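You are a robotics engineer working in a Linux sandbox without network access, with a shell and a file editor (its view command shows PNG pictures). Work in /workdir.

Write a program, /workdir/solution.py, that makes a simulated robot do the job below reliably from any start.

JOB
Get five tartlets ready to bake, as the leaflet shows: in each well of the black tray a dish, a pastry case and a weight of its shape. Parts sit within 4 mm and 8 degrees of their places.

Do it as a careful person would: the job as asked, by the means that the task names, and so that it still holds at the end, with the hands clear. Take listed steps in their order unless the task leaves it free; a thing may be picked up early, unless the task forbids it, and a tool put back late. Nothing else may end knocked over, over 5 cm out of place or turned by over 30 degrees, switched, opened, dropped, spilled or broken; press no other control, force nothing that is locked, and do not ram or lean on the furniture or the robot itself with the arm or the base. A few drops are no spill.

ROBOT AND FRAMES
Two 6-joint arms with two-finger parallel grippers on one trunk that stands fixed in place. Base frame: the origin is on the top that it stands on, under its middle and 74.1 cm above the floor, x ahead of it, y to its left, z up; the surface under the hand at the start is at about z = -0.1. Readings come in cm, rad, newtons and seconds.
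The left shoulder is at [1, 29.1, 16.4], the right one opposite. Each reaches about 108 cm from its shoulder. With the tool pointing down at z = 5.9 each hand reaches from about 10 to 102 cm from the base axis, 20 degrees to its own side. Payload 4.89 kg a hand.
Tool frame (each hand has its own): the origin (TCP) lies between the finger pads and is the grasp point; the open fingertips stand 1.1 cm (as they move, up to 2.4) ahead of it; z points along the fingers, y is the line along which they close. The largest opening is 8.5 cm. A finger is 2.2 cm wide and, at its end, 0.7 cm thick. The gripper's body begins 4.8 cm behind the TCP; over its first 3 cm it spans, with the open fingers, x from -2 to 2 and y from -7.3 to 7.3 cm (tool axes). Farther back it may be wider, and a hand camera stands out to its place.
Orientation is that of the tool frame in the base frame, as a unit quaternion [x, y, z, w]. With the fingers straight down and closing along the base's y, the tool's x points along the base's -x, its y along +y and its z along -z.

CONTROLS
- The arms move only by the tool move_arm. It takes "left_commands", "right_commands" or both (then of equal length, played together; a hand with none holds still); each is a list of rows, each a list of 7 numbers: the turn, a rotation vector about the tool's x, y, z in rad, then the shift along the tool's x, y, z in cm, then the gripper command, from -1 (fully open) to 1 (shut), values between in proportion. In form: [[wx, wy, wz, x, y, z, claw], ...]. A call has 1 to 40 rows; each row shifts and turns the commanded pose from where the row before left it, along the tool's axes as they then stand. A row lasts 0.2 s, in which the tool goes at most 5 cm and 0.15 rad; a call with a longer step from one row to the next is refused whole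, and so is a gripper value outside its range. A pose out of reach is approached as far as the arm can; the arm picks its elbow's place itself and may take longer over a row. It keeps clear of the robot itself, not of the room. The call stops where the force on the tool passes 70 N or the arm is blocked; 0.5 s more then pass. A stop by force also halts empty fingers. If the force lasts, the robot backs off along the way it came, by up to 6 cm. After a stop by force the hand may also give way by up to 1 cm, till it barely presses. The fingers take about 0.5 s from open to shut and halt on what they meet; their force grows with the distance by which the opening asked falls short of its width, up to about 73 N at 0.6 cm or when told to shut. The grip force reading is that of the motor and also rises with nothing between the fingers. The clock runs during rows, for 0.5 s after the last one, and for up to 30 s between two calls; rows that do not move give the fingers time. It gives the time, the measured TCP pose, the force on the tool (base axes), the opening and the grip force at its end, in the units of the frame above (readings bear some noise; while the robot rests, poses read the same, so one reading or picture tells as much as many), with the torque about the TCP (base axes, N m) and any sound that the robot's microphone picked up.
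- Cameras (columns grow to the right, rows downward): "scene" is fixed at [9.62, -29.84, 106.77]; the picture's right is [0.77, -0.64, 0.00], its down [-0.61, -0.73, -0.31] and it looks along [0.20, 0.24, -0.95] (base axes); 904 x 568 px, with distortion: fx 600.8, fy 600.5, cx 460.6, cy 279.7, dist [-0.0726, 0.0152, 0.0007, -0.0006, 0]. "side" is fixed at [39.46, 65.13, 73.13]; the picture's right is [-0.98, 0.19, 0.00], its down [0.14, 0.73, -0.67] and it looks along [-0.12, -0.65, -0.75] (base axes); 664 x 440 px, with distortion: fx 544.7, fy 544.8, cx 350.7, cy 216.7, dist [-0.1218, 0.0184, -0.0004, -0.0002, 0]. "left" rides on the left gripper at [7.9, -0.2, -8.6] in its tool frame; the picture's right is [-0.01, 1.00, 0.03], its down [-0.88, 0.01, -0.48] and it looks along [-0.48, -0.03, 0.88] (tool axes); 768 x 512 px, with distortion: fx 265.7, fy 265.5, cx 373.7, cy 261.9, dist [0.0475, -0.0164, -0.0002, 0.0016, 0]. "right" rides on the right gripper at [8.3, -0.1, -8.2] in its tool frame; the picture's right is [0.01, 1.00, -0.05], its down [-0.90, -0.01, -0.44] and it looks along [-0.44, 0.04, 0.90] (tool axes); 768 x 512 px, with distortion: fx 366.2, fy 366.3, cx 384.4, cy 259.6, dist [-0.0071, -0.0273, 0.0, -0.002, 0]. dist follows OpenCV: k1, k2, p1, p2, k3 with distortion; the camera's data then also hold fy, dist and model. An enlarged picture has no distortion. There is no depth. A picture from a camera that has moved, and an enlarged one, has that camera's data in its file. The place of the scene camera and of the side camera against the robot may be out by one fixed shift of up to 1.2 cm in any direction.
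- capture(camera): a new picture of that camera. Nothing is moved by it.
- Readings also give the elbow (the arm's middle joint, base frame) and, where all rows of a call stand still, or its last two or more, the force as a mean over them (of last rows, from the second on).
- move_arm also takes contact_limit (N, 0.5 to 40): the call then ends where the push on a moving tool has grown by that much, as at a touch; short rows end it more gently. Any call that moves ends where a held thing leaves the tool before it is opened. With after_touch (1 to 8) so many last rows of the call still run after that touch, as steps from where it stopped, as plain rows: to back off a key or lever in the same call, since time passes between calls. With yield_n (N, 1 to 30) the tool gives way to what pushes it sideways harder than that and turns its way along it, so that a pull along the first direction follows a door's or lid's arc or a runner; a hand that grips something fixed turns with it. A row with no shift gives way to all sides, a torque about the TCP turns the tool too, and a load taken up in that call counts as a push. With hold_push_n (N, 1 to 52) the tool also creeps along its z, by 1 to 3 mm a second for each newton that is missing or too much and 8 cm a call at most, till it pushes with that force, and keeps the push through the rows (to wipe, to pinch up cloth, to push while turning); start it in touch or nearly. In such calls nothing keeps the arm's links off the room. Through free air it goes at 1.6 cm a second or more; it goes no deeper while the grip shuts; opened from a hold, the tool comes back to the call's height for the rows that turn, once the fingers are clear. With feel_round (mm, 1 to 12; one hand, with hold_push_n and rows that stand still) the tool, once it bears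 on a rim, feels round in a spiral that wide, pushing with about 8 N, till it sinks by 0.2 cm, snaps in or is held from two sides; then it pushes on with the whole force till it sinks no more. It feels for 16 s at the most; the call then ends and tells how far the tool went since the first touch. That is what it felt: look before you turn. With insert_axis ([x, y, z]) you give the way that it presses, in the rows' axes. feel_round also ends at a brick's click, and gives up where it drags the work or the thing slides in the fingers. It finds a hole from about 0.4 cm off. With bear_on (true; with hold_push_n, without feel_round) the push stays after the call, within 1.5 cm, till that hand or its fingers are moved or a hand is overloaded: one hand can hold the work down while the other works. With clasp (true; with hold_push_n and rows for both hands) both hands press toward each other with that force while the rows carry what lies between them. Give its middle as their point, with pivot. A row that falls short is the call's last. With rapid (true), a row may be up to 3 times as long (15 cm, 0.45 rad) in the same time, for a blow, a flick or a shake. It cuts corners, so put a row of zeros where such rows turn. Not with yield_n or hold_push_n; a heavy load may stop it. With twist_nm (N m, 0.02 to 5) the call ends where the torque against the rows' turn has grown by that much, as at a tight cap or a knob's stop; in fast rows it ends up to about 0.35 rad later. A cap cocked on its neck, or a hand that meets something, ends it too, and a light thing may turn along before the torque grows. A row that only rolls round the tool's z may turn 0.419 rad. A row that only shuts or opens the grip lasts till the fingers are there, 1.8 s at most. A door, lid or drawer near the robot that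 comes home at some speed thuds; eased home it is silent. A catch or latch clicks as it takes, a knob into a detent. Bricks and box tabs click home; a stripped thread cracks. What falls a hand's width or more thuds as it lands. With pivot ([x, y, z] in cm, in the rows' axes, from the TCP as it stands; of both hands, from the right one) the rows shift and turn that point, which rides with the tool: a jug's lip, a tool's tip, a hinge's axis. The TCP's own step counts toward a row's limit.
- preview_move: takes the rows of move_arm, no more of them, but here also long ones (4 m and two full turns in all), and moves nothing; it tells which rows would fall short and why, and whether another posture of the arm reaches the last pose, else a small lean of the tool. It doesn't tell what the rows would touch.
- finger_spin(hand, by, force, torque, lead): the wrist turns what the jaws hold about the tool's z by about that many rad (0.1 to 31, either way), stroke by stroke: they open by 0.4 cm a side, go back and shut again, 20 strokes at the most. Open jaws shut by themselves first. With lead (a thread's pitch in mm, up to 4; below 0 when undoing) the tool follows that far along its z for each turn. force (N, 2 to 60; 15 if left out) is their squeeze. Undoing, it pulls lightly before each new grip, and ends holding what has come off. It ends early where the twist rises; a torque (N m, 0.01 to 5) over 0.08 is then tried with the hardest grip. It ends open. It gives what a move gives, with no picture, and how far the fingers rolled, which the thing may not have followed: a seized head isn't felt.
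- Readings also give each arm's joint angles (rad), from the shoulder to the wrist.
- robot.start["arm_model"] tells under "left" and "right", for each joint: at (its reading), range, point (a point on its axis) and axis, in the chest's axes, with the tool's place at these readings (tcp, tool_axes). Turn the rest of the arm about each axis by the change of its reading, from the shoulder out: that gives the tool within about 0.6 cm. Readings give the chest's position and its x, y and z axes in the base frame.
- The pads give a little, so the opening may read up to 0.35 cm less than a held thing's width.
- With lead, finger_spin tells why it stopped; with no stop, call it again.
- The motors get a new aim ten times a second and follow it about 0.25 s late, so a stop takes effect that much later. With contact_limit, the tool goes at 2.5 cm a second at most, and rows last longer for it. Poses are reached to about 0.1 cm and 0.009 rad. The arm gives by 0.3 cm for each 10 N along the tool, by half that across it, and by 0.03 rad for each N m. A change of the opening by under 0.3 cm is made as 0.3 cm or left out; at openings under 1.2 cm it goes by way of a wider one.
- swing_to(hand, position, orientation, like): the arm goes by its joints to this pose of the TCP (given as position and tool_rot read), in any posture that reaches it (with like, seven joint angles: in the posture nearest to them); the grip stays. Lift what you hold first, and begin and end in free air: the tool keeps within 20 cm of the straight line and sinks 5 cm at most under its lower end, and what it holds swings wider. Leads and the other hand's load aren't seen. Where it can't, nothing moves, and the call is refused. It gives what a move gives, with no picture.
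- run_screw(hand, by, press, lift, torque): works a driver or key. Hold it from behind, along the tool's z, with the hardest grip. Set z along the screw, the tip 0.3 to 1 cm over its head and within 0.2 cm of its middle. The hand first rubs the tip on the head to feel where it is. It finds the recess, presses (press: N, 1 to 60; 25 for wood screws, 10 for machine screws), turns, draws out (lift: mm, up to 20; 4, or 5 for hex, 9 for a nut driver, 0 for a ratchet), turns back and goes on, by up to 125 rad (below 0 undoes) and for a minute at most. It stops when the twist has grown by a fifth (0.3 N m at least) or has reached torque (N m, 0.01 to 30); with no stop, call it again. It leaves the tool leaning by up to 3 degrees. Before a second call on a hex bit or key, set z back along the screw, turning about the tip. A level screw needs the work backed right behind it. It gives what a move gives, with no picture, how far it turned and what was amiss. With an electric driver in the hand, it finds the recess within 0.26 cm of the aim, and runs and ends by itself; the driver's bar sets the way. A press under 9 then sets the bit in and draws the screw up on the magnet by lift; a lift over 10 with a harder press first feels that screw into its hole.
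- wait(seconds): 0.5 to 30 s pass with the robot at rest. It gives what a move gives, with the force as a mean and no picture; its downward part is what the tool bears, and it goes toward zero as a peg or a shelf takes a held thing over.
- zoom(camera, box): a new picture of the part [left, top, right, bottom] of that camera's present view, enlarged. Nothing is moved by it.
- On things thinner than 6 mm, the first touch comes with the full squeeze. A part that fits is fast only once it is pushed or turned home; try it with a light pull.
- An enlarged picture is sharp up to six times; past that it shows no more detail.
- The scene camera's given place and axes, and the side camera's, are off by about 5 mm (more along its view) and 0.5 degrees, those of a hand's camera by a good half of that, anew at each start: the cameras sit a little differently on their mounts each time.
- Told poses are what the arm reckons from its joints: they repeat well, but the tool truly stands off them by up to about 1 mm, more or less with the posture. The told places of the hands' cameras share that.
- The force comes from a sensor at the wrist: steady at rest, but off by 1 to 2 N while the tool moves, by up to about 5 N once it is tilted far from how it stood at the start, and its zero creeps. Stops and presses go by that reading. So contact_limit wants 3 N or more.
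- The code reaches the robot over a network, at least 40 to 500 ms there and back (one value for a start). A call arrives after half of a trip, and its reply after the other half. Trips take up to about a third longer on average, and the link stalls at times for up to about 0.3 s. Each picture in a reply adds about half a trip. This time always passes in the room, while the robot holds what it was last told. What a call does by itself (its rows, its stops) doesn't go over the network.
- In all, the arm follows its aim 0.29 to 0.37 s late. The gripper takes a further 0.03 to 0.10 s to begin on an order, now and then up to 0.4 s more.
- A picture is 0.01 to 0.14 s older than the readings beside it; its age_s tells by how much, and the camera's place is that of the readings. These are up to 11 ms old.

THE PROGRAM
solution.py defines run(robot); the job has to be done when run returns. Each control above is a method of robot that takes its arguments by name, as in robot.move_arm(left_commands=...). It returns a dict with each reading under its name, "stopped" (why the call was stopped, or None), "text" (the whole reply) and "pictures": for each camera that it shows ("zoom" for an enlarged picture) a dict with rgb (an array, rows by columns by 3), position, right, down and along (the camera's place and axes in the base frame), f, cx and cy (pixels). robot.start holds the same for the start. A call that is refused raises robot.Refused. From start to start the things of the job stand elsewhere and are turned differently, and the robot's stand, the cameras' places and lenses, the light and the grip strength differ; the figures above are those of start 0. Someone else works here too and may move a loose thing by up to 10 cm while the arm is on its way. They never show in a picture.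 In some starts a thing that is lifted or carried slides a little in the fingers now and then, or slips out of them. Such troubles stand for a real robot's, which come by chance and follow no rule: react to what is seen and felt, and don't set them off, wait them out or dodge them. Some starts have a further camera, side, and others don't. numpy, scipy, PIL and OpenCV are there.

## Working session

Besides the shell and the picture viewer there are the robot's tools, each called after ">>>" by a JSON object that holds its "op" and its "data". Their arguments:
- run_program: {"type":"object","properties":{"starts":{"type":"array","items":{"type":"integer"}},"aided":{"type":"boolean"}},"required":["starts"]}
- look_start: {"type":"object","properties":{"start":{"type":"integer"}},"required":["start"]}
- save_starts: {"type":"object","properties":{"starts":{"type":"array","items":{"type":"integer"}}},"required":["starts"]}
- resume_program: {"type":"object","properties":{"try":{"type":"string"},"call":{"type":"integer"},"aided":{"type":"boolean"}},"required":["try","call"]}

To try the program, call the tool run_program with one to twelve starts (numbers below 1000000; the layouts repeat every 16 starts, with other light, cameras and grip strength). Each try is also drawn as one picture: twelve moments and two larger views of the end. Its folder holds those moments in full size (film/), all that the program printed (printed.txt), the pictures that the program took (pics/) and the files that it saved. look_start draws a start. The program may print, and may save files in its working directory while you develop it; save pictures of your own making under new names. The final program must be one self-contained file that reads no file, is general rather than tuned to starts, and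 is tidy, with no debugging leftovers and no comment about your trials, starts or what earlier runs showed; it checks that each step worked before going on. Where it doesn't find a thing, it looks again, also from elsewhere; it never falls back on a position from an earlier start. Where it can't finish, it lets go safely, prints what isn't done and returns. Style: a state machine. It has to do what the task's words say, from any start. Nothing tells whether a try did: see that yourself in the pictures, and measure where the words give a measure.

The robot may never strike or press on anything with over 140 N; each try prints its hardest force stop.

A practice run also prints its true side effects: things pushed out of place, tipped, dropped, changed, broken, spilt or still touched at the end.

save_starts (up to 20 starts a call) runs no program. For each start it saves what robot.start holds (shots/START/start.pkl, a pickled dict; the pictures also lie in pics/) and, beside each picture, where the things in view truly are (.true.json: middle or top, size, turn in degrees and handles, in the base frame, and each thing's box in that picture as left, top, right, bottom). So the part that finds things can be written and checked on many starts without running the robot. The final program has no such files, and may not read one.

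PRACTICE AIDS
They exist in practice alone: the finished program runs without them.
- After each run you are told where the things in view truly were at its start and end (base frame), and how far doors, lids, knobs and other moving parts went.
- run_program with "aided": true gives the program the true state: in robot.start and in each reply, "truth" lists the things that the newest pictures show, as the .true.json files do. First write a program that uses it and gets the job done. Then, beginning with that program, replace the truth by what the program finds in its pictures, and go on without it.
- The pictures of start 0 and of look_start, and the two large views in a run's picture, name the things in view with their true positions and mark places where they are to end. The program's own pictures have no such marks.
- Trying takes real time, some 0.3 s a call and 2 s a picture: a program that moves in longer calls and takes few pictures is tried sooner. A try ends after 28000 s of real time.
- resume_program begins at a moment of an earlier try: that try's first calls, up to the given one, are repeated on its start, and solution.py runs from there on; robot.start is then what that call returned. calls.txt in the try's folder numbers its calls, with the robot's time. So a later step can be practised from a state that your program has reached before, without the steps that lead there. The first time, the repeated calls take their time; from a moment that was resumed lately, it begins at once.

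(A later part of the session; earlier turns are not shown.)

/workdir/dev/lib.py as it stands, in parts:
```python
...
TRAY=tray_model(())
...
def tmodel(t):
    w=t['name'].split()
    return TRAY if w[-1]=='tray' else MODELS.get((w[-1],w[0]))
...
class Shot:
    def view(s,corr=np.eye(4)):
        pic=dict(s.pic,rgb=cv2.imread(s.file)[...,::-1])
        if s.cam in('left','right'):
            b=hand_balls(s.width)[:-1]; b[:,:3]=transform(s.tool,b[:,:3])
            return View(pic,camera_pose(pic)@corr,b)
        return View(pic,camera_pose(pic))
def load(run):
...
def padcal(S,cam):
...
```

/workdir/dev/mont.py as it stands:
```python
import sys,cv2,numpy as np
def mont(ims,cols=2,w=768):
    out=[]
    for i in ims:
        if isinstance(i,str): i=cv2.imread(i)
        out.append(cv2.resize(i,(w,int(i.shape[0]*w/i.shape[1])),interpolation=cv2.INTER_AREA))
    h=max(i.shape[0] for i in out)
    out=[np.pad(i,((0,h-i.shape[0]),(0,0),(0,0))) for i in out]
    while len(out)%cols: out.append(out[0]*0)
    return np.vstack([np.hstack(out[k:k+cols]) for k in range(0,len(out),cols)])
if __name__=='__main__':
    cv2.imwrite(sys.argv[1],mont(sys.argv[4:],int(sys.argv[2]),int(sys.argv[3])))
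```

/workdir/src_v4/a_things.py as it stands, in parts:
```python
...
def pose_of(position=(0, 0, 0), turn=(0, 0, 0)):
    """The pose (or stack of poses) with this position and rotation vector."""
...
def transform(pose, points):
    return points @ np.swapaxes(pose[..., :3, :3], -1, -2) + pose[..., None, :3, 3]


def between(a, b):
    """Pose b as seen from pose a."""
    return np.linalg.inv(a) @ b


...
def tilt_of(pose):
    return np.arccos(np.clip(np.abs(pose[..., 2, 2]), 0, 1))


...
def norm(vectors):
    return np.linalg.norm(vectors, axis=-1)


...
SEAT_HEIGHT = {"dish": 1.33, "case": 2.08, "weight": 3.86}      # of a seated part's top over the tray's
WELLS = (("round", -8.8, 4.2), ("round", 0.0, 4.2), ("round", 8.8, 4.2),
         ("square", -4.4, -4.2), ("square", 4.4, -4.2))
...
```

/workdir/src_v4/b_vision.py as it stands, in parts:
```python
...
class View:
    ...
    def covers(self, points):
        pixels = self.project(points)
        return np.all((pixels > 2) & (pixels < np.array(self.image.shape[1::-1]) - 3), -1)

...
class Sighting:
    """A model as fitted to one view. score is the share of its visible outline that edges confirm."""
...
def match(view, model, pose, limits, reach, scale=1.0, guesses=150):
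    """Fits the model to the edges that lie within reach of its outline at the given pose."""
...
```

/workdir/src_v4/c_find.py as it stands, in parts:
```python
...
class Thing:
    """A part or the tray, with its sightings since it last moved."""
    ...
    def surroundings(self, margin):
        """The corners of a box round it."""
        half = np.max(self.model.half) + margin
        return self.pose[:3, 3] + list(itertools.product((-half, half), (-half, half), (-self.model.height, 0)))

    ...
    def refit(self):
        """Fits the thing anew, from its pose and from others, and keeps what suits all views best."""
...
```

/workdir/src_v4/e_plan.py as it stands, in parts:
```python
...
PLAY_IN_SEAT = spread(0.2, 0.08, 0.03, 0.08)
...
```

View /workdir/runs/026_start113/film.png

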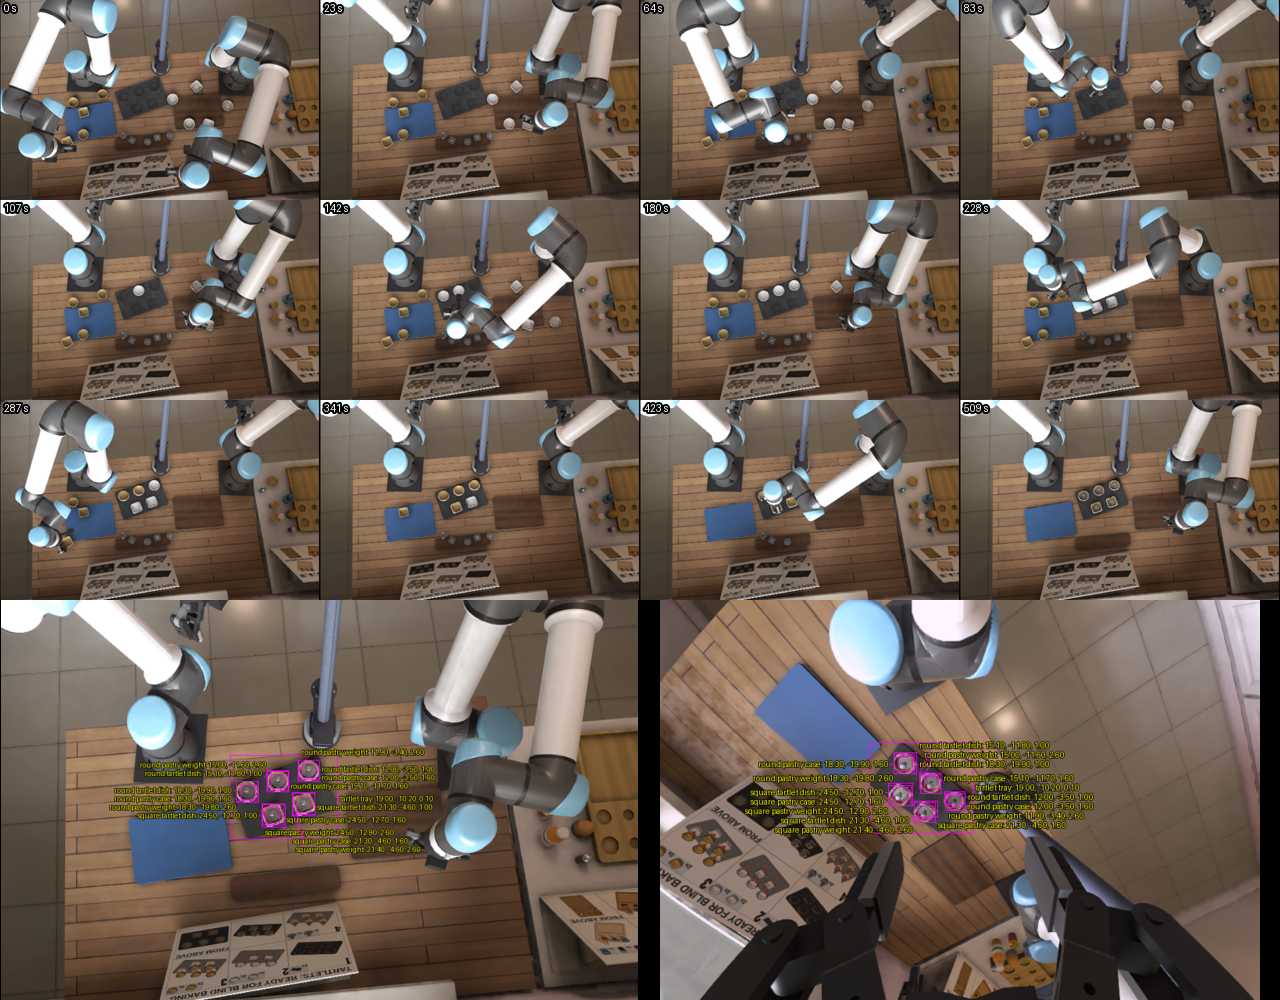

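>>> {"op": "run_program", "data": {"starts": [114,115,116,117,2018,3011,4004,5013,60007,70012,80009,900014]}}

```text
start 114: the program ran to its end; ended at 530 s after 326 calls; force stops 0; side effects: none; picture: runs/027_start114/film.png
truly, at the start (base frame, cm): tartlet tray middle [26.5, -9.8, 0.3], turned -84.0 degrees; round tartlet dish middle [29.8, 10.6, 1.7], turned -117.0 degrees; round pastry case middle [29.1, -53.6, 1.5], turned -56.0 degrees; round pastry weight middle [38.1, 2.5, 2.6], turned -17.0 degrees; round tartlet dish middle [38.2, -48.9, 1.7], turned 64.0 degrees; round pastry case middle [19.1, -45.2, 0.9], turned 4.0 degrees; round pastry weight middle [41.5, -10.7, 2.6], turned 148.0 degrees; round tartlet dish middle [11.9, 4.0, 0.7], turned -123.0 degrees; round pastry case middle [18.6, -25.6, 1.4], turned -128.0 degrees; round pastry weight middle [42.1, -22.2, 2.6], turned -147.0 degrees; square tartlet dish middle [33.7, 26.1, 1.6], turned -11.0 degrees; square pastry case middle [16.6, 28.2, 1.9], turned 164.0 degrees; square pastry weight middle [39.7, -3.5, 2.6], turned -122.0 degrees; square tartlet dish middle [23.1, 22.5, 1.7], turned -29.0 degrees; square pastry case middle [26.1, -36.9, 1.9], turned -112.0 degrees; square pastry weight middle [42.0, -16.9, 2.6], turned 58.0 degrees
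truly, at the end (base frame, cm): tartlet tray middle [26.5, -9.8, 0.3], turned -84.0 degrees; round tartlet dish middle [30.8, -9.4, 1.1], turned -111.0 degrees; round pastry case middle [31.5, -18.1, 1.7], turned -19.0 degrees; round pastry weight middle [29.9, -0.5, 2.8], turned -25.0 degrees; round tartlet dish middle [31.5, -18.1, 1.1], turned 71.0 degrees; round pastry case middle [30.8, -9.4, 1.7], turned 10.0 degrees; round pastry weight middle [30.7, -9.4, 2.8], turned 154.0 degrees; round tartlet dish middle [29.8, -0.6, 1.1], turned -131.0 degrees; round pastry case middle [29.8, -0.6, 1.7], turned -124.0 degrees; round pastry weight middle [31.5, -18.1, 2.8], turned -142.0 degrees; square tartlet dish middle [22.7, -14.6, 1.1], turned 6.0 degrees; square pastry case middle [21.9, -5.9, 1.7], turned -174.0 degrees; square pastry weight middle [22.8, -14.4, 2.8], turned -174.0 degrees; square tartlet dish middle [22.0, -5.9, 1.1], turned -84.0 degrees; square pastry case middle [22.7, -14.5, 1.7], turned -175.0 degrees; square pastry weight middle [22.0, -5.9, 2.8], turned 6.0 degrees
All five tartlets are ready to bake.

start 115: the program ran to its end; ended at 537 s after 366 calls; force stops 0; side effects: none; picture: runs/027_start115/film.png
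truly, at the start (base frame, cm): tartlet tray middle [18.3, -0.2, 0.2], turned -86.0 degrees; round tartlet dish middle [21.9, -40.8, 1.7], turned -18.0 degrees; round pastry case middle [25.1, -30.7, 1.9], turned 68.0 degrees; round pastry weight middle [43.2, -10.9, 2.6], turned -9.0 degrees; round tartlet dish middle [26.8, 43.1, 1.4], turned 37.0 degrees; round pastry case middle [26.3, 18.1, 1.9], turned -99.0 degrees; round pastry weight middle [40.6, -5.8, 2.6], turned 97.0 degrees; round tartlet dish middle [32.4, -21.9, 1.7], turned 30.0 degrees; round pastry case middle [21.2, -21.3, 1.9], turned -48.0 degrees; round pastry weight middle [44.7, -15.8, 2.6], turned 152.0 degrees; square tartlet dish middle [40.4, 31.7, 1.7], turned -19.0 degrees; square pastry case middle [35.4, -41.3, 1.9], turned 170.0 degrees; square pastry weight middle [42.3, 1.7, 2.6], turned -85.0 degrees; square tartlet dish middle [20.8, 28.6, 0.7], turned 90.0 degrees; square pastry case middle [37.7, 15.7, 1.9], turned 55.0 degrees; square pastry weight middle [40.4, 9.4, 2.6], turned -29.0 degrees
truly, at the end (base frame, cm): tartlet tray middle [18.3, -0.2, 0.2], turned -86.0 degrees; round tartlet dish middle [23.0, -8.7, 1.1], turned 17.0 degrees; round pastry case middle [22.4, 0.1, 1.7], turned 72.0 degrees; round pastry weight middle [22.5, 0.2, 2.7], turned -5.0 degrees; round tartlet dish middle [21.8, 8.9, 1.1], turned 24.0 degrees; round pastry case middle [21.8, 8.8, 1.7], turned -95.0 degrees; round pastry weight middle [21.8, 8.8, 2.7], turned 101.0 degrees; round tartlet dish middle [22.4, 0.0, 1.1], turned 34.0 degrees; round pastry case middle [23.1, -8.8, 1.7], turned -45.0 degrees; round pastry weight middle [23.1, -8.8, 2.7], turned 156.0 degrees; square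 tartlet dish middle [14.4, -4.9, 1.1], turned -86.0 degrees; square pastry case middle [13.8, 4.0, 1.7], turned 4.0 degrees; square pastry weight middle [14.4, -4.9, 2.7], turned -86.0 degrees; square tartlet dish middle [13.7, 4.0, 1.1], turned -176.0 degrees; square pastry case middle [14.4, -4.9, 1.7], turned 3.0 degrees; square pastry weight middle [13.9, 3.8, 2.7], turned 4.0 degrees
Setback: the round dish has to be found again: it isn't where it was.
Setback: the square weight has to be found again: it doesn't sit right.
All five tartlets are ready to bake.

start 116: the program ran to its end; ended at 510 s after 307 calls; force stops 0; side effects: none; picture: runs/027_start116/film.png
truly, at the start (base frame, cm): tartlet tray middle [25.2, 3.2, -0.3], turned -94.0 degrees; round tartlet dish middle [28.4, -17.3, 1.1], turned 15.0 degrees; round pastry case middle [33.8, 24.7, 1.3], turned 152.0 degrees; round pastry weight middle [40.7, 16.3, 2.0], turned -137.0 degrees; round tartlet dish middle [23.8, 48.8, 0.7], turned 48.0 degrees; round pastry case middle [34.5, 43.6, 1.3], turned 42.0 degrees; round pastry weight middle [38.7, 1.8, 2.0], turned 42.0 degrees; round tartlet dish middle [15.9, 27.3, 0.1], turned 125.0 degrees; round pastry case middle [18.6, -9.4, 1.4], turned -137.0 degrees; round pastry weight middle [39.6, -10.4, 2.0], turned -125.0 degrees; square tartlet dish middle [34.6, -35.1, 1.1], turned -159.0 degrees; square pastry case middle [20.7, -32.1, 1.3], turned 133.0 degrees; square pastry weight middle [40.2, 7.6, 2.0], turned 56.0 degrees; square tartlet dish middle [17.4, 38.3, 0.1], turned -74.0 degrees; square pastry case middle [10.7, -26.1, 0.3], turned 7.0 degrees; square pastry weight middle [37.6, -2.8, 2.0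], turned -88.0 degrees
truly, at the end (base frame, cm): tartlet tray middle [25.2, 3.2, -0.3], turned -94.0 degrees; round tartlet dish middle [28.7, -5.9, 0.5], turned 11.0 degrees; round pastry case middle [29.4, 2.9, 1.1], turned 149.0 degrees; round pastry weight middle [29.9, 11.7, 2.2], turned -140.0 degrees; round tartlet dish middle [29.5, 2.9, 0.5], turned 15.0 degrees; round pastry case middle [30.0, 11.7, 1.1], turned 23.0 degrees; round pastry weight middle [28.8, -5.8, 2.2], turned 37.0 degrees; round tartlet dish middle [30.0, 11.7, 0.5], turned 120.0 degrees; round pastry case middle [28.8, -5.8, 1.1], turned -146.0 degrees; round pastry weight middle [29.4, 2.9, 2.2], turned -126.0 degrees; square tartlet dish middle [21.3, 7.9, 0.5], turned 176.0 degrees; square pastry case middle [21.4, 8.0, 1.1], turned 176.0 degrees; square pastry weight middle [21.4, 7.8, 2.2], turned 86.0 degrees; square tartlet dish middle [20.8, -0.8, 0.5], turned -94.0 degrees; square pastry case middle [20.7, -0.9, 1.1], turned -4.0 degrees; square pastry weight middle [20.7, -0.9, 2.2], turned -94.0 degrees
All five tartlets are ready to bake.

start 117: the program ran to its end; ended at 671 s after 337 calls; force stops 0; side effects: none; picture: runs/027_start117/film.png
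truly, at the start (base frame, cm): tartlet tray middle [22.5, 0.9, 0.1], turned -93.0 degrees; round tartlet dish middle [30.1, -29.4, 1.5], turned 108.0 degrees; round pastry case middle [32.7, 28.9, 1.7], turned 79.0 degrees; round pastry weight middle [40.7, 14.7, 2.4], turned 165.0 degrees; round tartlet dish middle [22.9, 44.1, 1.1], turned -48.0 degrees; round pastry case middle [18.4, -30.2, 1.7], turned 164.0 degrees; round pastry weight middle [41.6, 8.3, 2.4], turned 38.0 degrees; round tartlet dish middle [21.2, 16.4, 1.5], turned 73.0 degrees; round pastry case middle [12.1, -26.7, 0.7], turned -102.0 degrees; round pastry weight middle [40.5, -11.1, 2.4], turned -135.0 degrees; square tartlet dish middle [31.2, -17.4, 1.5], turned 111.0 degrees; square pastry case middle [26.9, 23.9, 1.7], turned 147.0 degrees; square pastry weight middle [41.9, 1.3, 2.4], turned 67.0 degrees; square tartlet dish middle [33.3, 38.6, 1.5], turned 90.0 degrees; square pastry case middle [15.7, -16.7, 1.3], turned 53.0 degrees; square pastry weight middle [40.0, -5.5, 2.4], turned 26.0 degrees
truly, at the end (base frame, cm): tartlet tray middle [22.5, 0.9, 0.1], turned -93.0 degrees; round tartlet dish middle [26.1, -8.2, 0.9], turned 120.0 degrees; round pastry case middle [26.8, 0.7, 1.5], turned 75.0 degrees; round pastry weight middle [27.0, 9.6, 2.5], turned 162.0 degrees; round tartlet dish middle [26.7, 0.7, 0.9], turned -23.0 degrees; round pastry case middle [27.1, 9.5, 1.5], turned 165.0 degrees; round pastry weight middle [26.7, 0.7, 2.5], turned 36.0 degrees; round tartlet dish middle [27.1, 9.5, 0.9], turned 70.0 degrees; round pastry case middle [26.1, -8.1, 1.5], turned -88.0 degrees; round pastry weight middle [26.1, -8.0, 2.5], turned -131.0 degrees; square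 tartlet dish middle [18.4, 5.5, 0.9], turned 87.0 degrees; square pastry case middle [18.6, 5.4, 1.5], turned 177.0 degrees; square pastry weight middle [18.5, 5.5, 2.5], turned 86.0 degrees; square tartlet dish middle [18.1, -3.3, 0.9], turned 87.0 degrees; square pastry case middle [18.1, -3.3, 1.5], turned -2.0 degrees; square pastry weight middle [18.0, -3.4, 2.5], turned -3.0 degrees
Setback: the square case has to be found again: it isn't where it was.
All five tartlets are ready to bake.

start 2018: the program ran to its end; ended at 510 s after 339 calls; force stops 0; side effects: none; picture: runs/027_start2018/film.png
truly, at the start (base frame, cm): tartlet tray middle [26.5, -9.8, 0.3], turned -84.0 degrees; round tartlet dish middle [29.8, 10.6, 1.7], turned -117.0 degrees; round pastry case middle [29.1, -53.6, 1.5], turned -56.0 degrees; round pastry weight middle [38.1, 2.5, 2.6], turned -17.0 degrees; round tartlet dish middle [38.2, -48.9, 1.7], turned 64.0 degrees; round pastry case middle [19.1, -45.2, 0.9], turned 4.0 degrees; round pastry weight middle [41.5, -10.7, 2.6], turned 148.0 degrees; round tartlet dish middle [11.9, 4.0, 0.7], turned -123.0 degrees; round pastry case middle [18.6, -25.6, 1.4], turned -128.0 degrees; round pastry weight middle [42.1, -22.2, 2.6], turned -147.0 degrees; square tartlet dish middle [33.7, 26.0, 1.6], turned -11.0 degrees; square pastry case middle [16.6, 28.2, 1.9], turned 164.0 degrees; square pastry weight middle [39.7, -3.5, 2.6], turned -122.0 degrees; square tartlet dish middle [23.1, 22.5, 1.7], turned -29.0 degrees; square pastry case middle [26.1, -36.9, 1.9], turned -112.0 degrees; square pastry weight middle [42.0, -16.9, 2.6], turned 58.0 degrees
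truly, at the end (base frame, cm): tartlet tray middle [26.5, -9.8, 0.3], turned -84.0 degrees; round tartlet dish middle [30.6, -9.4, 1.1], turned -111.0 degrees; round pastry case middle [31.5, -18.1, 1.7], turned -17.0 degrees; round pastry weight middle [29.7, -0.7, 2.8], turned -16.0 degrees; round tartlet dish middle [31.5, -18.2, 1.1], turned 70.0 degrees; round pastry case middle [30.5, -9.4, 1.7], turned 9.0 degrees; round pastry weight middle [30.5, -9.5, 2.8], turned 154.0 degrees; round tartlet dish middle [29.8, -0.6, 1.1], turned -132.0 degrees; round pastry case middle [29.8, -0.6, 1.7], turned -124.0 degrees; round pastry weight middle [31.4, -18.2, 2.8], turned -142.0 degrees; square tartlet dish middle [22.7, -14.7, 1.1], turned 6.0 degrees; square pastry case middle [21.9, -5.8, 1.7], turned -174.0 degrees; square pastry weight middle [21.7, -5.7, 2.8], turned -83.0 degrees; square tartlet dish middle [21.8, -5.8, 1.1], turned -84.0 degrees; square pastry case middle [22.7, -14.6, 1.7], turned -174.0 degrees; square pastry weight middle [22.7, -14.7, 2.8], turned 5.0 degrees
Setback: the round dish has to be found again: it isn't where it was.
All five tartlets are ready to bake.

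start 3011: the program ran to its end; ended at 503 s after 321 calls; force stops 0; side effects: none; picture: runs/027_start3011/film.png
truly, at the start (base frame, cm): tartlet tray middle [18.3, -0.2, 0.2], turned -86.0 degrees; round tartlet dish middle [21.9, -40.8, 1.7], turned -18.0 degrees; round pastry case middle [25.1, -30.7, 1.9], turned 68.0 degrees; round pastry weight middle [43.2, -10.9, 2.6], turned -9.0 degrees; round tartlet dish middle [26.8, 43.1, 1.4], turned 37.0 degrees; round pastry case middle [26.3, 18.1, 1.9], turned -99.0 degrees; round pastry weight middle [40.6, -5.8, 2.6], turned 97.0 degrees; round tartlet dish middle [32.4, -21.9, 1.7], turned 30.0 degrees; round pastry case middle [21.2, -21.3, 1.9], turned -48.0 degrees; round pastry weight middle [44.7, -15.8, 2.6], turned 152.0 degrees; square tartlet dish middle [40.4, 31.7, 1.7], turned -19.0 degrees; square pastry case middle [35.4, -41.3, 1.9], turned 170.0 degrees; square pastry weight middle [42.3, 1.7, 2.6], turned -85.0 degrees; square tartlet dish middle [21.0, 28.5, 0.7], turned 87.0 degrees; square pastry case middle [37.7, 15.7, 1.9], turned 55.0 degrees; square pastry weight middle [40.4, 9.4, 2.6], turned -29.0 degrees
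truly, at the end (base frame, cm): tartlet tray middle [18.3, -0.2, 0.2], turned -86.0 degrees; round tartlet dish middle [23.2, -8.7, 1.1], turned 16.0 degrees; round pastry case middle [23.1, -8.7, 1.7], turned 73.0 degrees; round pastry weight middle [22.5, 0.0, 2.7], turned -5.0 degrees; round tartlet dish middle [21.9, 8.8, 1.1], turned 39.0 degrees; round pastry case middle [21.8, 8.9, 1.7], turned -96.0 degrees; round pastry weight middle [21.8, 8.9, 2.7], turned 100.0 degrees; round tartlet dish middle [22.4, 0.0, 1.1], turned 34.0 degrees; round pastry case middle [22.4, 0.0, 1.7], turned -44.0 degrees; round pastry weight middle [23.1, -8.7, 2.7], turned 155.0 degrees; square tartlet dish middle [14.4, -4.9, 1.1], turned -86.0 degrees; square pastry case middle [14.5, -5.0, 1.7], turned -87.0 degrees; square pastry weight middle [13.7, 3.8, 2.7], turned -176.0 degrees; square tartlet dish middle [13.9, 3.8, 1.1], turned -176.0 degrees; square pastry case middle [13.8, 3.9, 1.7], turned -86.0 degrees; square pastry weight middle [14.4, -5.0, 2.7], turned -87.0 degrees
All five tartlets are ready to bake.

start 4004: the program ran to its end; ended at 467 s after 306 calls; force stops 0; side effects: none; picture: runs/027_start4004/film.png
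truly, at the start (base frame, cm): tartlet tray middle [25.2, 3.2, -0.3], turned -94.0 degrees; round tartlet dish middle [28.4, -17.3, 1.1], turned 15.0 degrees; round pastry case middle [33.8, 24.7, 1.3], turned 152.0 degrees; round pastry weight middle [40.7, 16.3, 2.0], turned -137.0 degrees; round tartlet dish middle [23.8, 48.8, 0.7], turned 48.0 degrees; round pastry case middle [34.5, 43.6, 1.3], turned 42.0 degrees; round pastry weight middle [38.7, 1.8, 2.0], turned 42.0 degrees; round tartlet dish middle [15.9, 27.3, 0.1], turned 125.0 degrees; round pastry case middle [18.6, -9.4, 1.4], turned -137.0 degrees; round pastry weight middle [39.6, -10.4, 2.0], turned -125.0 degrees; square tartlet dish middle [34.6, -35.1, 1.1], turned -159.0 degrees; square pastry case middle [20.7, -32.1, 1.3], turned 133.0 degrees; square pastry weight middle [40.2, 7.6, 2.0], turned 56.0 degrees; square tartlet dish middle [16.2, 38.3, 0.1], turned -85.0 degrees; square pastry case middle [10.7, -26.1, 0.3], turned 7.0 degrees; square pastry weight middle [37.6, -2.8, 2.0], turned -88.0 degrees
truly, at the end (base frame, cm): tartlet tray middle [25.2, 3.2, -0.3], turned -94.0 degrees; round tartlet dish middle [28.7, -5.9, 0.5], turned 12.0 degrees; round pastry case middle [29.4, 2.9, 1.1], turned 150.0 degrees; round pastry weight middle [30.0, 11.6, 2.2], turned -141.0 degrees; round tartlet dish middle [29.4, 3.0, 0.5], turned 75.0 degrees; round pastry case middle [30.0, 11.7, 1.1], turned 22.0 degrees; round pastry weight middle [28.8, -5.9, 2.2], turned 37.0 degrees; round tartlet dish middle [30.0, 11.6, 0.5], turned 121.0 degrees; round pastry case middle [28.8, -5.9, 1.1], turned -141.0 degrees; round pastry weight middle [29.4, 2.9, 2.2], turned -127.0 degrees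; square tartlet dish middle [21.2, 7.8, 0.5], turned 176.0 degrees; square pastry case middle [20.7, -0.9, 1.1], turned 176.0 degrees; square pastry weight middle [21.4, 7.9, 2.2], turned 86.0 degrees; square tartlet dish middle [20.6, -0.9, 0.5], turned -94.0 degrees; square pastry case middle [21.3, 7.9, 1.1], turned -4.0 degrees; square pastry weight middle [20.7, -0.9, 2.2], turned -94.0 degrees
All five tartlets are ready to bake.

start 5013: the program ran to its end; ended at 567 s after 309 calls; force stops 0; side effects: none; picture: runs/027_start5013/film.png
truly, at the start (base frame, cm): tartlet tray middle [22.5, 0.9, 0.1], turned -93.0 degrees; round tartlet dish middle [30.1, -29.4, 1.5], turned 108.0 degrees; round pastry case middle [32.7, 28.9, 1.7], turned 79.0 degrees; round pastry weight middle [40.7, 14.7, 2.4], turned 165.0 degrees; round tartlet dish middle [22.9, 44.0, 1.1], turned -48.0 degrees; round pastry case middle [18.3, -30.2, 1.7], turned 164.0 degrees; round pastry weight middle [41.6, 8.3, 2.4], turned 38.0 degrees; round tartlet dish middle [21.2, 16.4, 1.5], turned 73.0 degrees; round pastry case middle [12.1, -26.7, 0.7], turned -102.0 degrees; round pastry weight middle [40.5, -11.1, 2.4], turned -135.0 degrees; square tartlet dish middle [31.2, -17.4, 1.5], turned 111.0 degrees; square pastry case middle [26.9, 23.9, 1.7], turned 147.0 degrees; square pastry weight middle [41.9, 1.3, 2.4], turned 67.0 degrees; square tartlet dish middle [33.3, 38.6, 1.5], turned 90.0 degrees; square pastry case middle [15.7, -16.7, 1.3], turned 53.0 degrees; square pastry weight middle [40.0, -5.5, 2.4], turned 26.0 degrees
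truly, at the end (base frame, cm): tartlet tray middle [22.5, 0.9, 0.1], turned -93.0 degrees; round tartlet dish middle [26.2, -8.3, 0.9], turned 120.0 degrees; round pastry case middle [26.7, 0.6, 1.5], turned 76.0 degrees; round pastry weight middle [27.1, 9.4, 2.5], turned 163.0 degrees; round tartlet dish middle [26.6, 0.7, 0.9], turned -23.0 degrees; round pastry case middle [27.1, 9.4, 1.5], turned 163.0 degrees; round pastry weight middle [26.7, 0.6, 2.5], turned 36.0 degrees; round tartlet dish middle [27.1, 9.4, 0.9], turned 70.0 degrees; round pastry case middle [26.2, -8.2, 1.5], turned -88.0 degrees; round pastry weight middle [26.2, -8.1, 2.5], turned -138.0 degrees; square tartlet dish middle [18.4, 5.5, 0.9], turned 87.0 degrees; square pastry case middle [18.5, 5.4, 1.5], turned 177.0 degrees; square pastry weight middle [18.5, 5.4, 2.5], turned 87.0 degrees; square tartlet dish middle [18.1, -3.4, 0.9], turned 87.0 degrees; square pastry case middle [18.1, -3.4, 1.5], turned -3.0 degrees; square pastry weight middle [18.0, -3.5, 2.5], turned -3.0 degrees
All five tartlets are ready to bake.

start 60007: the simulator could not run this start; take another

start 70012: the program ran to its end; ended at 603 s after 334 calls; force stops 0; side effects: none; picture: runs/027_start70012/film.png
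truly, at the start (base frame, cm): tartlet tray middle [27.5, 8.1, -0.1], turned -96.0 degrees; round tartlet dish middle [40.7, 31.0, 1.0], turned 20.0 degrees; round pastry case middle [37.2, -13.8, 1.2], turned 170.0 degrees; round pastry weight middle [45.8, 20.2, 2.2], turned 79.0 degrees; round tartlet dish middle [26.1, 52.3, 0.8], turned 164.0 degrees; round pastry case middle [13.0, -29.7, 0.5], turned -1.0 degrees; round pastry weight middle [41.2, 5.1, 2.2], turned -165.0 degrees; round tartlet dish middle [27.9, 23.3, 1.4], turned -46.0 degrees; round pastry case middle [25.8, -10.5, 1.5], turned -32.0 degrees; round pastry weight middle [44.9, -5.9, 1.7], turned 83.0 degrees; square tartlet dish middle [31.4, -33.0, 1.3], turned 128.0 degrees; square pastry case middle [38.0, 47.8, 1.5], turned 108.0 degrees; square pastry weight middle [38.2, 20.4, 1.7], turned -104.0 degrees; square tartlet dish middle [21.0, 37.2, 1.0], turned -176.0 degrees; square pastry case middle [15.4, -8.7, 0.5], turned 67.0 degrees; square pastry weight middle [38.4, -2.0, 2.2], turned 149.0 degrees
truly, at the end (base frame, cm): tartlet tray middle [27.5, 8.1, -0.1], turned -96.0 degrees; round tartlet dish middle [30.6, -1.1, 0.7], turned 28.0 degrees; round pastry case middle [31.6, 7.6, 1.3], turned -179.0 degrees; round pastry weight middle [32.6, 16.4, 2.3], turned 72.0 degrees; round tartlet dish middle [31.5, 7.6, 0.7], turned 96.0 degrees; round pastry case middle [32.5, 16.4, 1.3], turned 38.0 degrees; round pastry weight middle [31.6, 7.5, 2.3], turned -171.0 degrees; round tartlet dish middle [32.5, 16.4, 0.7], turned -52.0 degrees; round pastry case middle [30.6, -1.2, 1.3], turned -22.0 degrees; round pastry weight middle [30.7, -1.1, 2.3], turned 66.0 degrees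; square tartlet dish middle [22.7, 4.2, 0.7], turned 174.0 degrees; square pastry case middle [23.8, 12.9, 1.6], turned 83.0 degrees; square pastry weight middle [23.4, 12.9, 2.6], turned -97.0 degrees; square tartlet dish middle [24.0, 12.8, 1.0], turned 173.0 degrees; square pastry case middle [22.7, 4.2, 1.3], turned 83.0 degrees; square pastry weight middle [22.8, 4.2, 2.3], turned 174.0 degrees
Setback: the square dish has to be found again: it isn't where it was.
All five tartlets are ready to bake.

start 80009: the program ran to its end; ended at 583 s after 352 calls; force stops 0; side effects: none; picture: runs/027_start80009/film.png
truly, at the start (base frame, cm): tartlet tray middle [26.4, 1.6, 0.3], turned -103.0 degrees; round tartlet dish middle [40.5, 26.7, 1.8], turned 114.0 degrees; round pastry case middle [24.8, -20.1, 2.0], turned -157.0 degrees; round pastry weight middle [41.2, 13.0, 2.7], turned -62.0 degrees; round tartlet dish middle [22.1, -35.3, 1.8], turned -12.0 degrees; round pastry case middle [30.6, -35.5, 2.0], turned -2.0 degrees; round pastry weight middle [40.1, -6.8, 2.7], turned -171.0 degrees; round tartlet dish middle [19.9, 18.4, 0.8], turned -125.0 degrees; round pastry case middle [10.9, -16.2, 1.0], turned -163.0 degrees; round pastry weight middle [37.4, -13.1, 2.7], turned -78.0 degrees; square tartlet dish middle [37.5, 36.6, 1.8], turned -34.0 degrees; square pastry case middle [27.7, 42.2, 2.0], turned 119.0 degrees; square pastry weight middle [40.7, 7.2, 2.7], turned 117.0 degrees; square tartlet dish middle [17.1, 29.3, 0.8], turned 113.0 degrees; square pastry case middle [11.0, -25.2, 1.0], turned 155.0 degrees; square pastry weight middle [41.6, 1.1, 2.7], turned -40.0 degrees
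truly, at the end (base frame, cm): tartlet tray middle [26.4, 1.6, 0.3], turned -103.0 degrees; round tartlet dish middle [30.5, 0.7, 1.2], turned 117.0 degrees; round pastry case middle [30.4, 0.6, 1.7], turned -154.0 degrees; round pastry weight middle [32.3, 9.2, 2.8], turned -59.0 degrees; round tartlet dish middle [28.6, -8.0, 1.2], turned 5.0 degrees; round pastry case middle [28.5, -7.9, 1.7], turned 0.0 degrees; round pastry weight middle [30.4, 0.6, 2.8], turned -167.0 degrees; round tartlet dish middle [32.5, 9.3, 1.2], turned -123.0 degrees; round pastry case middle [32.4, 9.2, 1.7], turned -177.0 degrees; round pastry weight middle [28.5, -8.0, 2.8], turned -74.0 degrees; square tartlet dish middle [23.1, 6.9, 1.2], turned -13.0 degrees; square pastry case middle [23.2, 6.7, 1.7], turned 168.0 degrees; square pastry weight middle [21.4, -1.6, 2.8], turned 167.0 degrees; square tartlet dish middle [21.4, -1.8, 1.2], turned 78.0 degrees; square pastry case middle [21.3, -1.7, 1.7], turned 167.0 degrees; square pastry weight middle [23.2, 6.9, 2.8], turned -13.0 degrees
Setback: the square dish has to be found again: it isn't where it was.
Setback: the round case wasn't picked up: the fingers didn't get hold of it.
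All five tartlets are ready to bake.

start 900014: the program ran to its end; ended at 508 s after 309 calls; force stops 0; side effects: none; picture: runs/027_start900014/film.png
truly, at the start (base frame, cm): tartlet tray middle [29.3, 4.7, 0.4], turned -84.0 degrees; round tartlet dish middle [34.2, 40.5, 1.8], turned 101.0 degrees; round pastry case middle [39.0, -18.9, 2.0], turned 159.0 degrees; round pastry weight middle [41.0, 18.6, 2.7], turned -146.0 degrees; round tartlet dish middle [20.0, 40.3, 1.8], turned 113.0 degrees; round pastry case middle [27.1, -25.9, 2.0], turned -30.0 degrees; round pastry weight middle [41.1, 13.8, 2.7], turned -114.0 degrees; round tartlet dish middle [25.4, 16.9, 1.9], turned -113.0 degrees; round pastry case middle [24.9, -13.6, 2.0], turned 160.0 degrees; round pastry weight middle [44.2, -2.2, 2.7], turned -30.0 degrees; square tartlet dish middle [25.7, 44.3, 1.8], turned -89.0 degrees; square pastry case middle [34.7, -30.0, 2.0], turned -5.0 degrees; square pastry weight middle [42.5, 3.6, 2.7], turned -37.0 degrees; square tartlet dish middle [33.1, 28.2, 1.8], turned -74.0 degrees; square pastry case middle [15.8, -24.9, 1.0], turned 176.0 degrees; square pastry weight middle [47.6, -6.5, 2.7], turned 81.0 degrees
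truly, at the end (base frame, cm): tartlet tray middle [29.3, 4.7, 0.4], turned -84.0 degrees; round tartlet dish middle [34.4, -3.5, 1.2], turned 107.0 degrees; round pastry case middle [32.5, 14.0, 1.8], turned 166.0 degrees; round pastry weight middle [32.5, 13.9, 2.8], turned -141.0 degrees; round tartlet dish middle [33.4, 5.3, 1.2], turned 14.0 degrees; round pastry case middle [34.4, -3.6, 1.8], turned -25.0 degrees; round pastry weight middle [33.5, 5.2, 2.8], turned -123.0 degrees; round tartlet dish middle [32.4, 13.9, 1.2], turned -107.0 degrees; round pastry case middle [33.4, 5.2, 1.8], turned 166.0 degrees; round pastry weight middle [34.3, -3.6, 2.8], turned -39.0 degrees; square tartlet dish middle [24.6, 8.7, 1.2], turned -84.0 degrees; square pastry case middle [25.6, -0.1, 1.8], turned 6.0 degrees; square pastry weight middle [25.5, -0.2, 2.8], turned -85.0 degrees; square tartlet dish middle [25.5, -0.1, 1.2], turned -84.0 degrees; square pastry case middle [24.7, 8.8, 1.8], turned -174.0 degrees; square pastry weight middle [24.5, 8.7, 2.8], turned 96.0 degrees
All five tartlets are ready to bake.
```

```bash
cd /workdir/runs/027_start70012 && ls pics | grep png | wc -l && ls pics | head -8 && sed -n 1,6p calls.txt | cut -c1-200 && cd /workdir/dev && python3 - <<'E'
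import cv2,glob
from mont import mont
F=sorted(glob.glob('/workdir/runs/027_start70012/pics/*_zoom.png'))
ims=[]
for f in F[24:48]:
    im=cv2.imread(f); cv2.putText(im,f.split('/')[-1][:3],(4,60),0,2,(0,255,255),4); ims.append(im)
cv2.imwrite('a.png',mont(ims,6,260))
E
```

```text
87
000_left.json
000_left.png
000_right.json
000_right.png
000_scene.json
000_scene.png
000_side.json
000_side.png
1 0.2 s zoom
2 3.4 s move_arm
3 3.8 s zoom
4 4.5 s zoom
5 8.2 s move_arm
6 8.6 s zoom
```

View /workdir/dev/a.png

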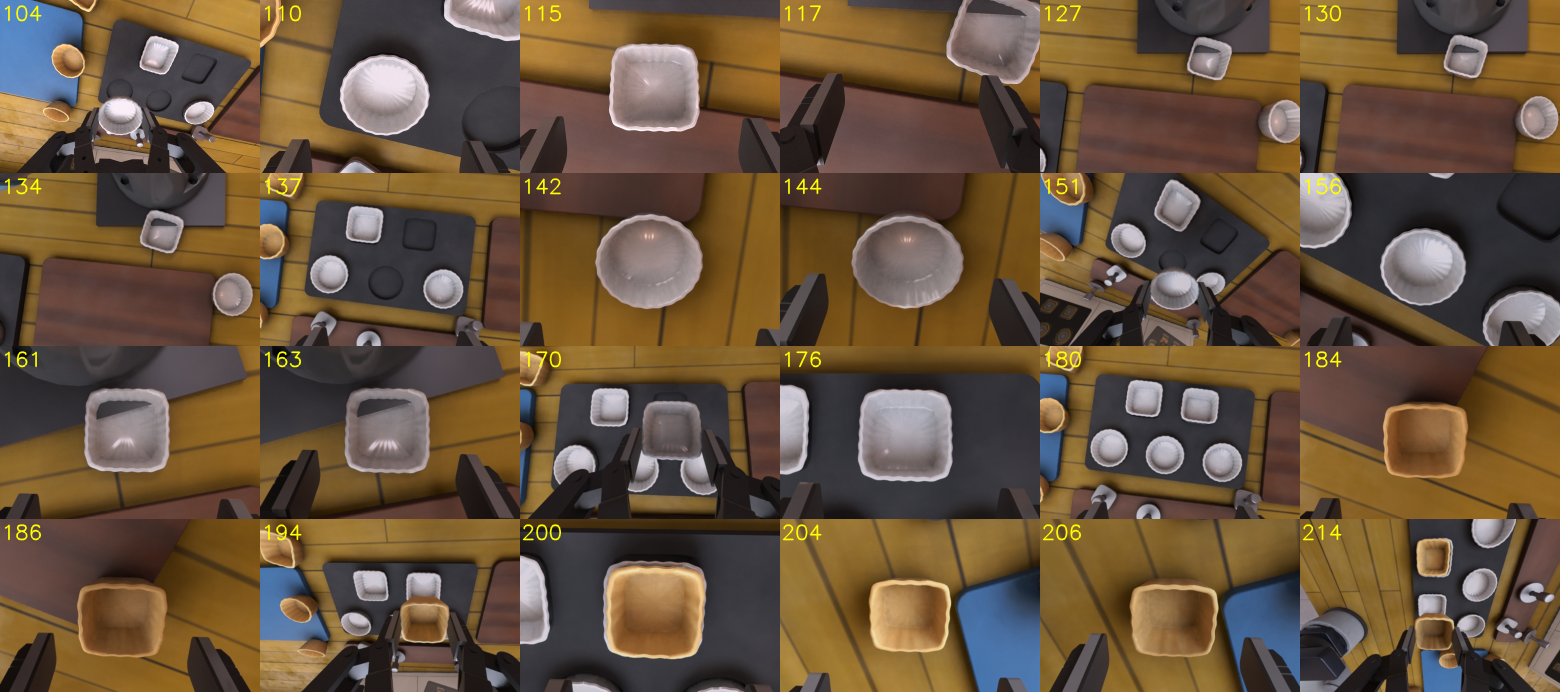

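```bash
cd /workdir/dev && export OMP_NUM_THREADS=1 OPENBLAS_NUM_THREADS=1 && cat > q8.py <<'E'
from lib import *
import collections
R=collections.defaultdict(list)
for run in sys.argv[2:]:
    L,S=load(run); groups=[]; cur=None; cal={}
    for s in S:
        if s.tag==sys.argv[1]:
            if cur and s.i-cur[-1].i<6: cur.append(s)
            else: cur=[s]; groups.append(cur)
    for G in groups[:6]:
        if len(G)<2: continue
        cam=G[0].cam
        if cam not in cal: cal[cam]=padcal(S,cam)
        V=[s.view(cal[cam][0]) for s in G]
        for v in V: v.cast=cal[cam][1]
        T=G[0].truth; tr=[t for t in T if tmodel(t) is TRAY]
        if not tr: continue
        P=pose_of(np.add(tr[0]['centre'],[0,0,.55]),np.radians(tr[0]['yaw'])*Z)
        for sh,x,y in WELLS:
            w=transform(P,np.array([[x,y,0]]))[0]
            near=[t for t in T if tmodel(t) and tmodel(t) is not TRAY and norm(t['centre'][:2]-w[:2])<5]
            if not near: continue
            t=max(near,key=lambda t:t['centre'][2]); m=tmodel(t)
            if norm(t['centre'][:2]-w[:2])>0.9 or m.shape!=sh: continue
            seat=P@pose_of((x,y,SEAT_HEIGHT[m.layer]))
            if sum(v.covers(Thing(m,seat).surroundings(0)).all() for v in V)<2: continue
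            t0=time.time(); th=Thing(m,seat,1.0,[Sighting(m,v,seat) for v in V]); th.refit()
            e=between(seat,th.pose); R[m.name].append((np.degrees(tilt_of(th.pose)),norm(e[:2,3]),e[2,3],time.time()-t0))
            if tilt_of(th.pose)>0.02 or t['tilt']>2 or abs(e[2,3])>0.3: print(run,G[0].i,m.name,'true',t['tilt'],'fit',round(np.degrees(tilt_of(th.pose))),e[:3,3],np.array([g.score for g in th.sightings]),'level',np.array([match(v,m,seat,PLAY_IN_SEAT,0.6).score for v in V]))
for k in R: a=np.array(R[k]); print(k,len(a),a.min(0),a.mean(0),a.max(0))
E
(python3 q8.py search 025_start88 024_start89 024_start93 024_start88 > o1 2>&1 &) ; python3 q8.py search 025_start99 024_start94 024_start95 021_start90 021_start91 021_start87 > o2 2>&1; sleep 10; cat o1 o2
```

```text
024_start89 121 round dish true 11 fit 13 [ 0.04 -0.11  0.9 ] [0.58 0.67 0.56] level [0.45 0.51 0.48]
024_start93 335 round case true 0 fit 0 [0.05 0.06 0.31] [0.75 0.77 0.78] level [0.74 0.74 0.75]
round weight 6 [ 0.    0.14 -0.23  0.74] [ 0.    0.25 -0.18  0.79] [ 0.    0.31 -0.12  0.84]
round dish 5 [0.   0.12 0.02 0.88] [2.63 0.18 0.22 0.94] [13.14  0.25  0.9   1.01]
square case 4 [0.   0.08 0.14 0.97] [0.   0.16 0.21 0.99] [0.   0.26 0.27 1.02]
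round case 8 [0.   0.04 0.12 0.91] [0.   0.16 0.19 0.95] [0.   0.32 0.31 0.97]
square dish 3 [0.   0.21 0.02 0.92] [0.   0.27 0.03 0.95] [0.   0.38 0.05 0.96]
024_start95 339 square case true 29 fit 29 [-0.17  0.11  0.7 ] [0.74 0.69 0.72] level [0.54 0.51 0.48]
024_start95 435 square case true 29 fit 28 [-0.1   0.2   0.72] [0.67 0.75 0.69] level [0.62 0.44 0.59]
round dish 4 [ 0.    0.14 -0.04  0.94] [0.   0.19 0.01 0.95] [0.   0.25 0.09 0.96]
square dish 3 [ 0.    0.01 -0.13  0.92] [ 0.    0.07 -0.05  0.92] [0.   0.09 0.01 0.93]
square case 5 [0.   0.03 0.04 0.9 ] [11.34  0.17  0.33  0.96] [28.53  0.33  0.72  1.03]
round weight 4 [ 0.    0.08 -0.24  0.71] [ 0.    0.19 -0.2   0.78] [ 0.    0.37 -0.16  0.83]
round case 4 [0.   0.13 0.04 0.91] [0.   0.18 0.12 0.94] [0.   0.3  0.16 0.95]
square weight 1 [ 0.    0.42 -0.28  0.79] [ 0.    0.42 -0.28  0.79] [ 0.    0.42 -0.28  0.79]
```

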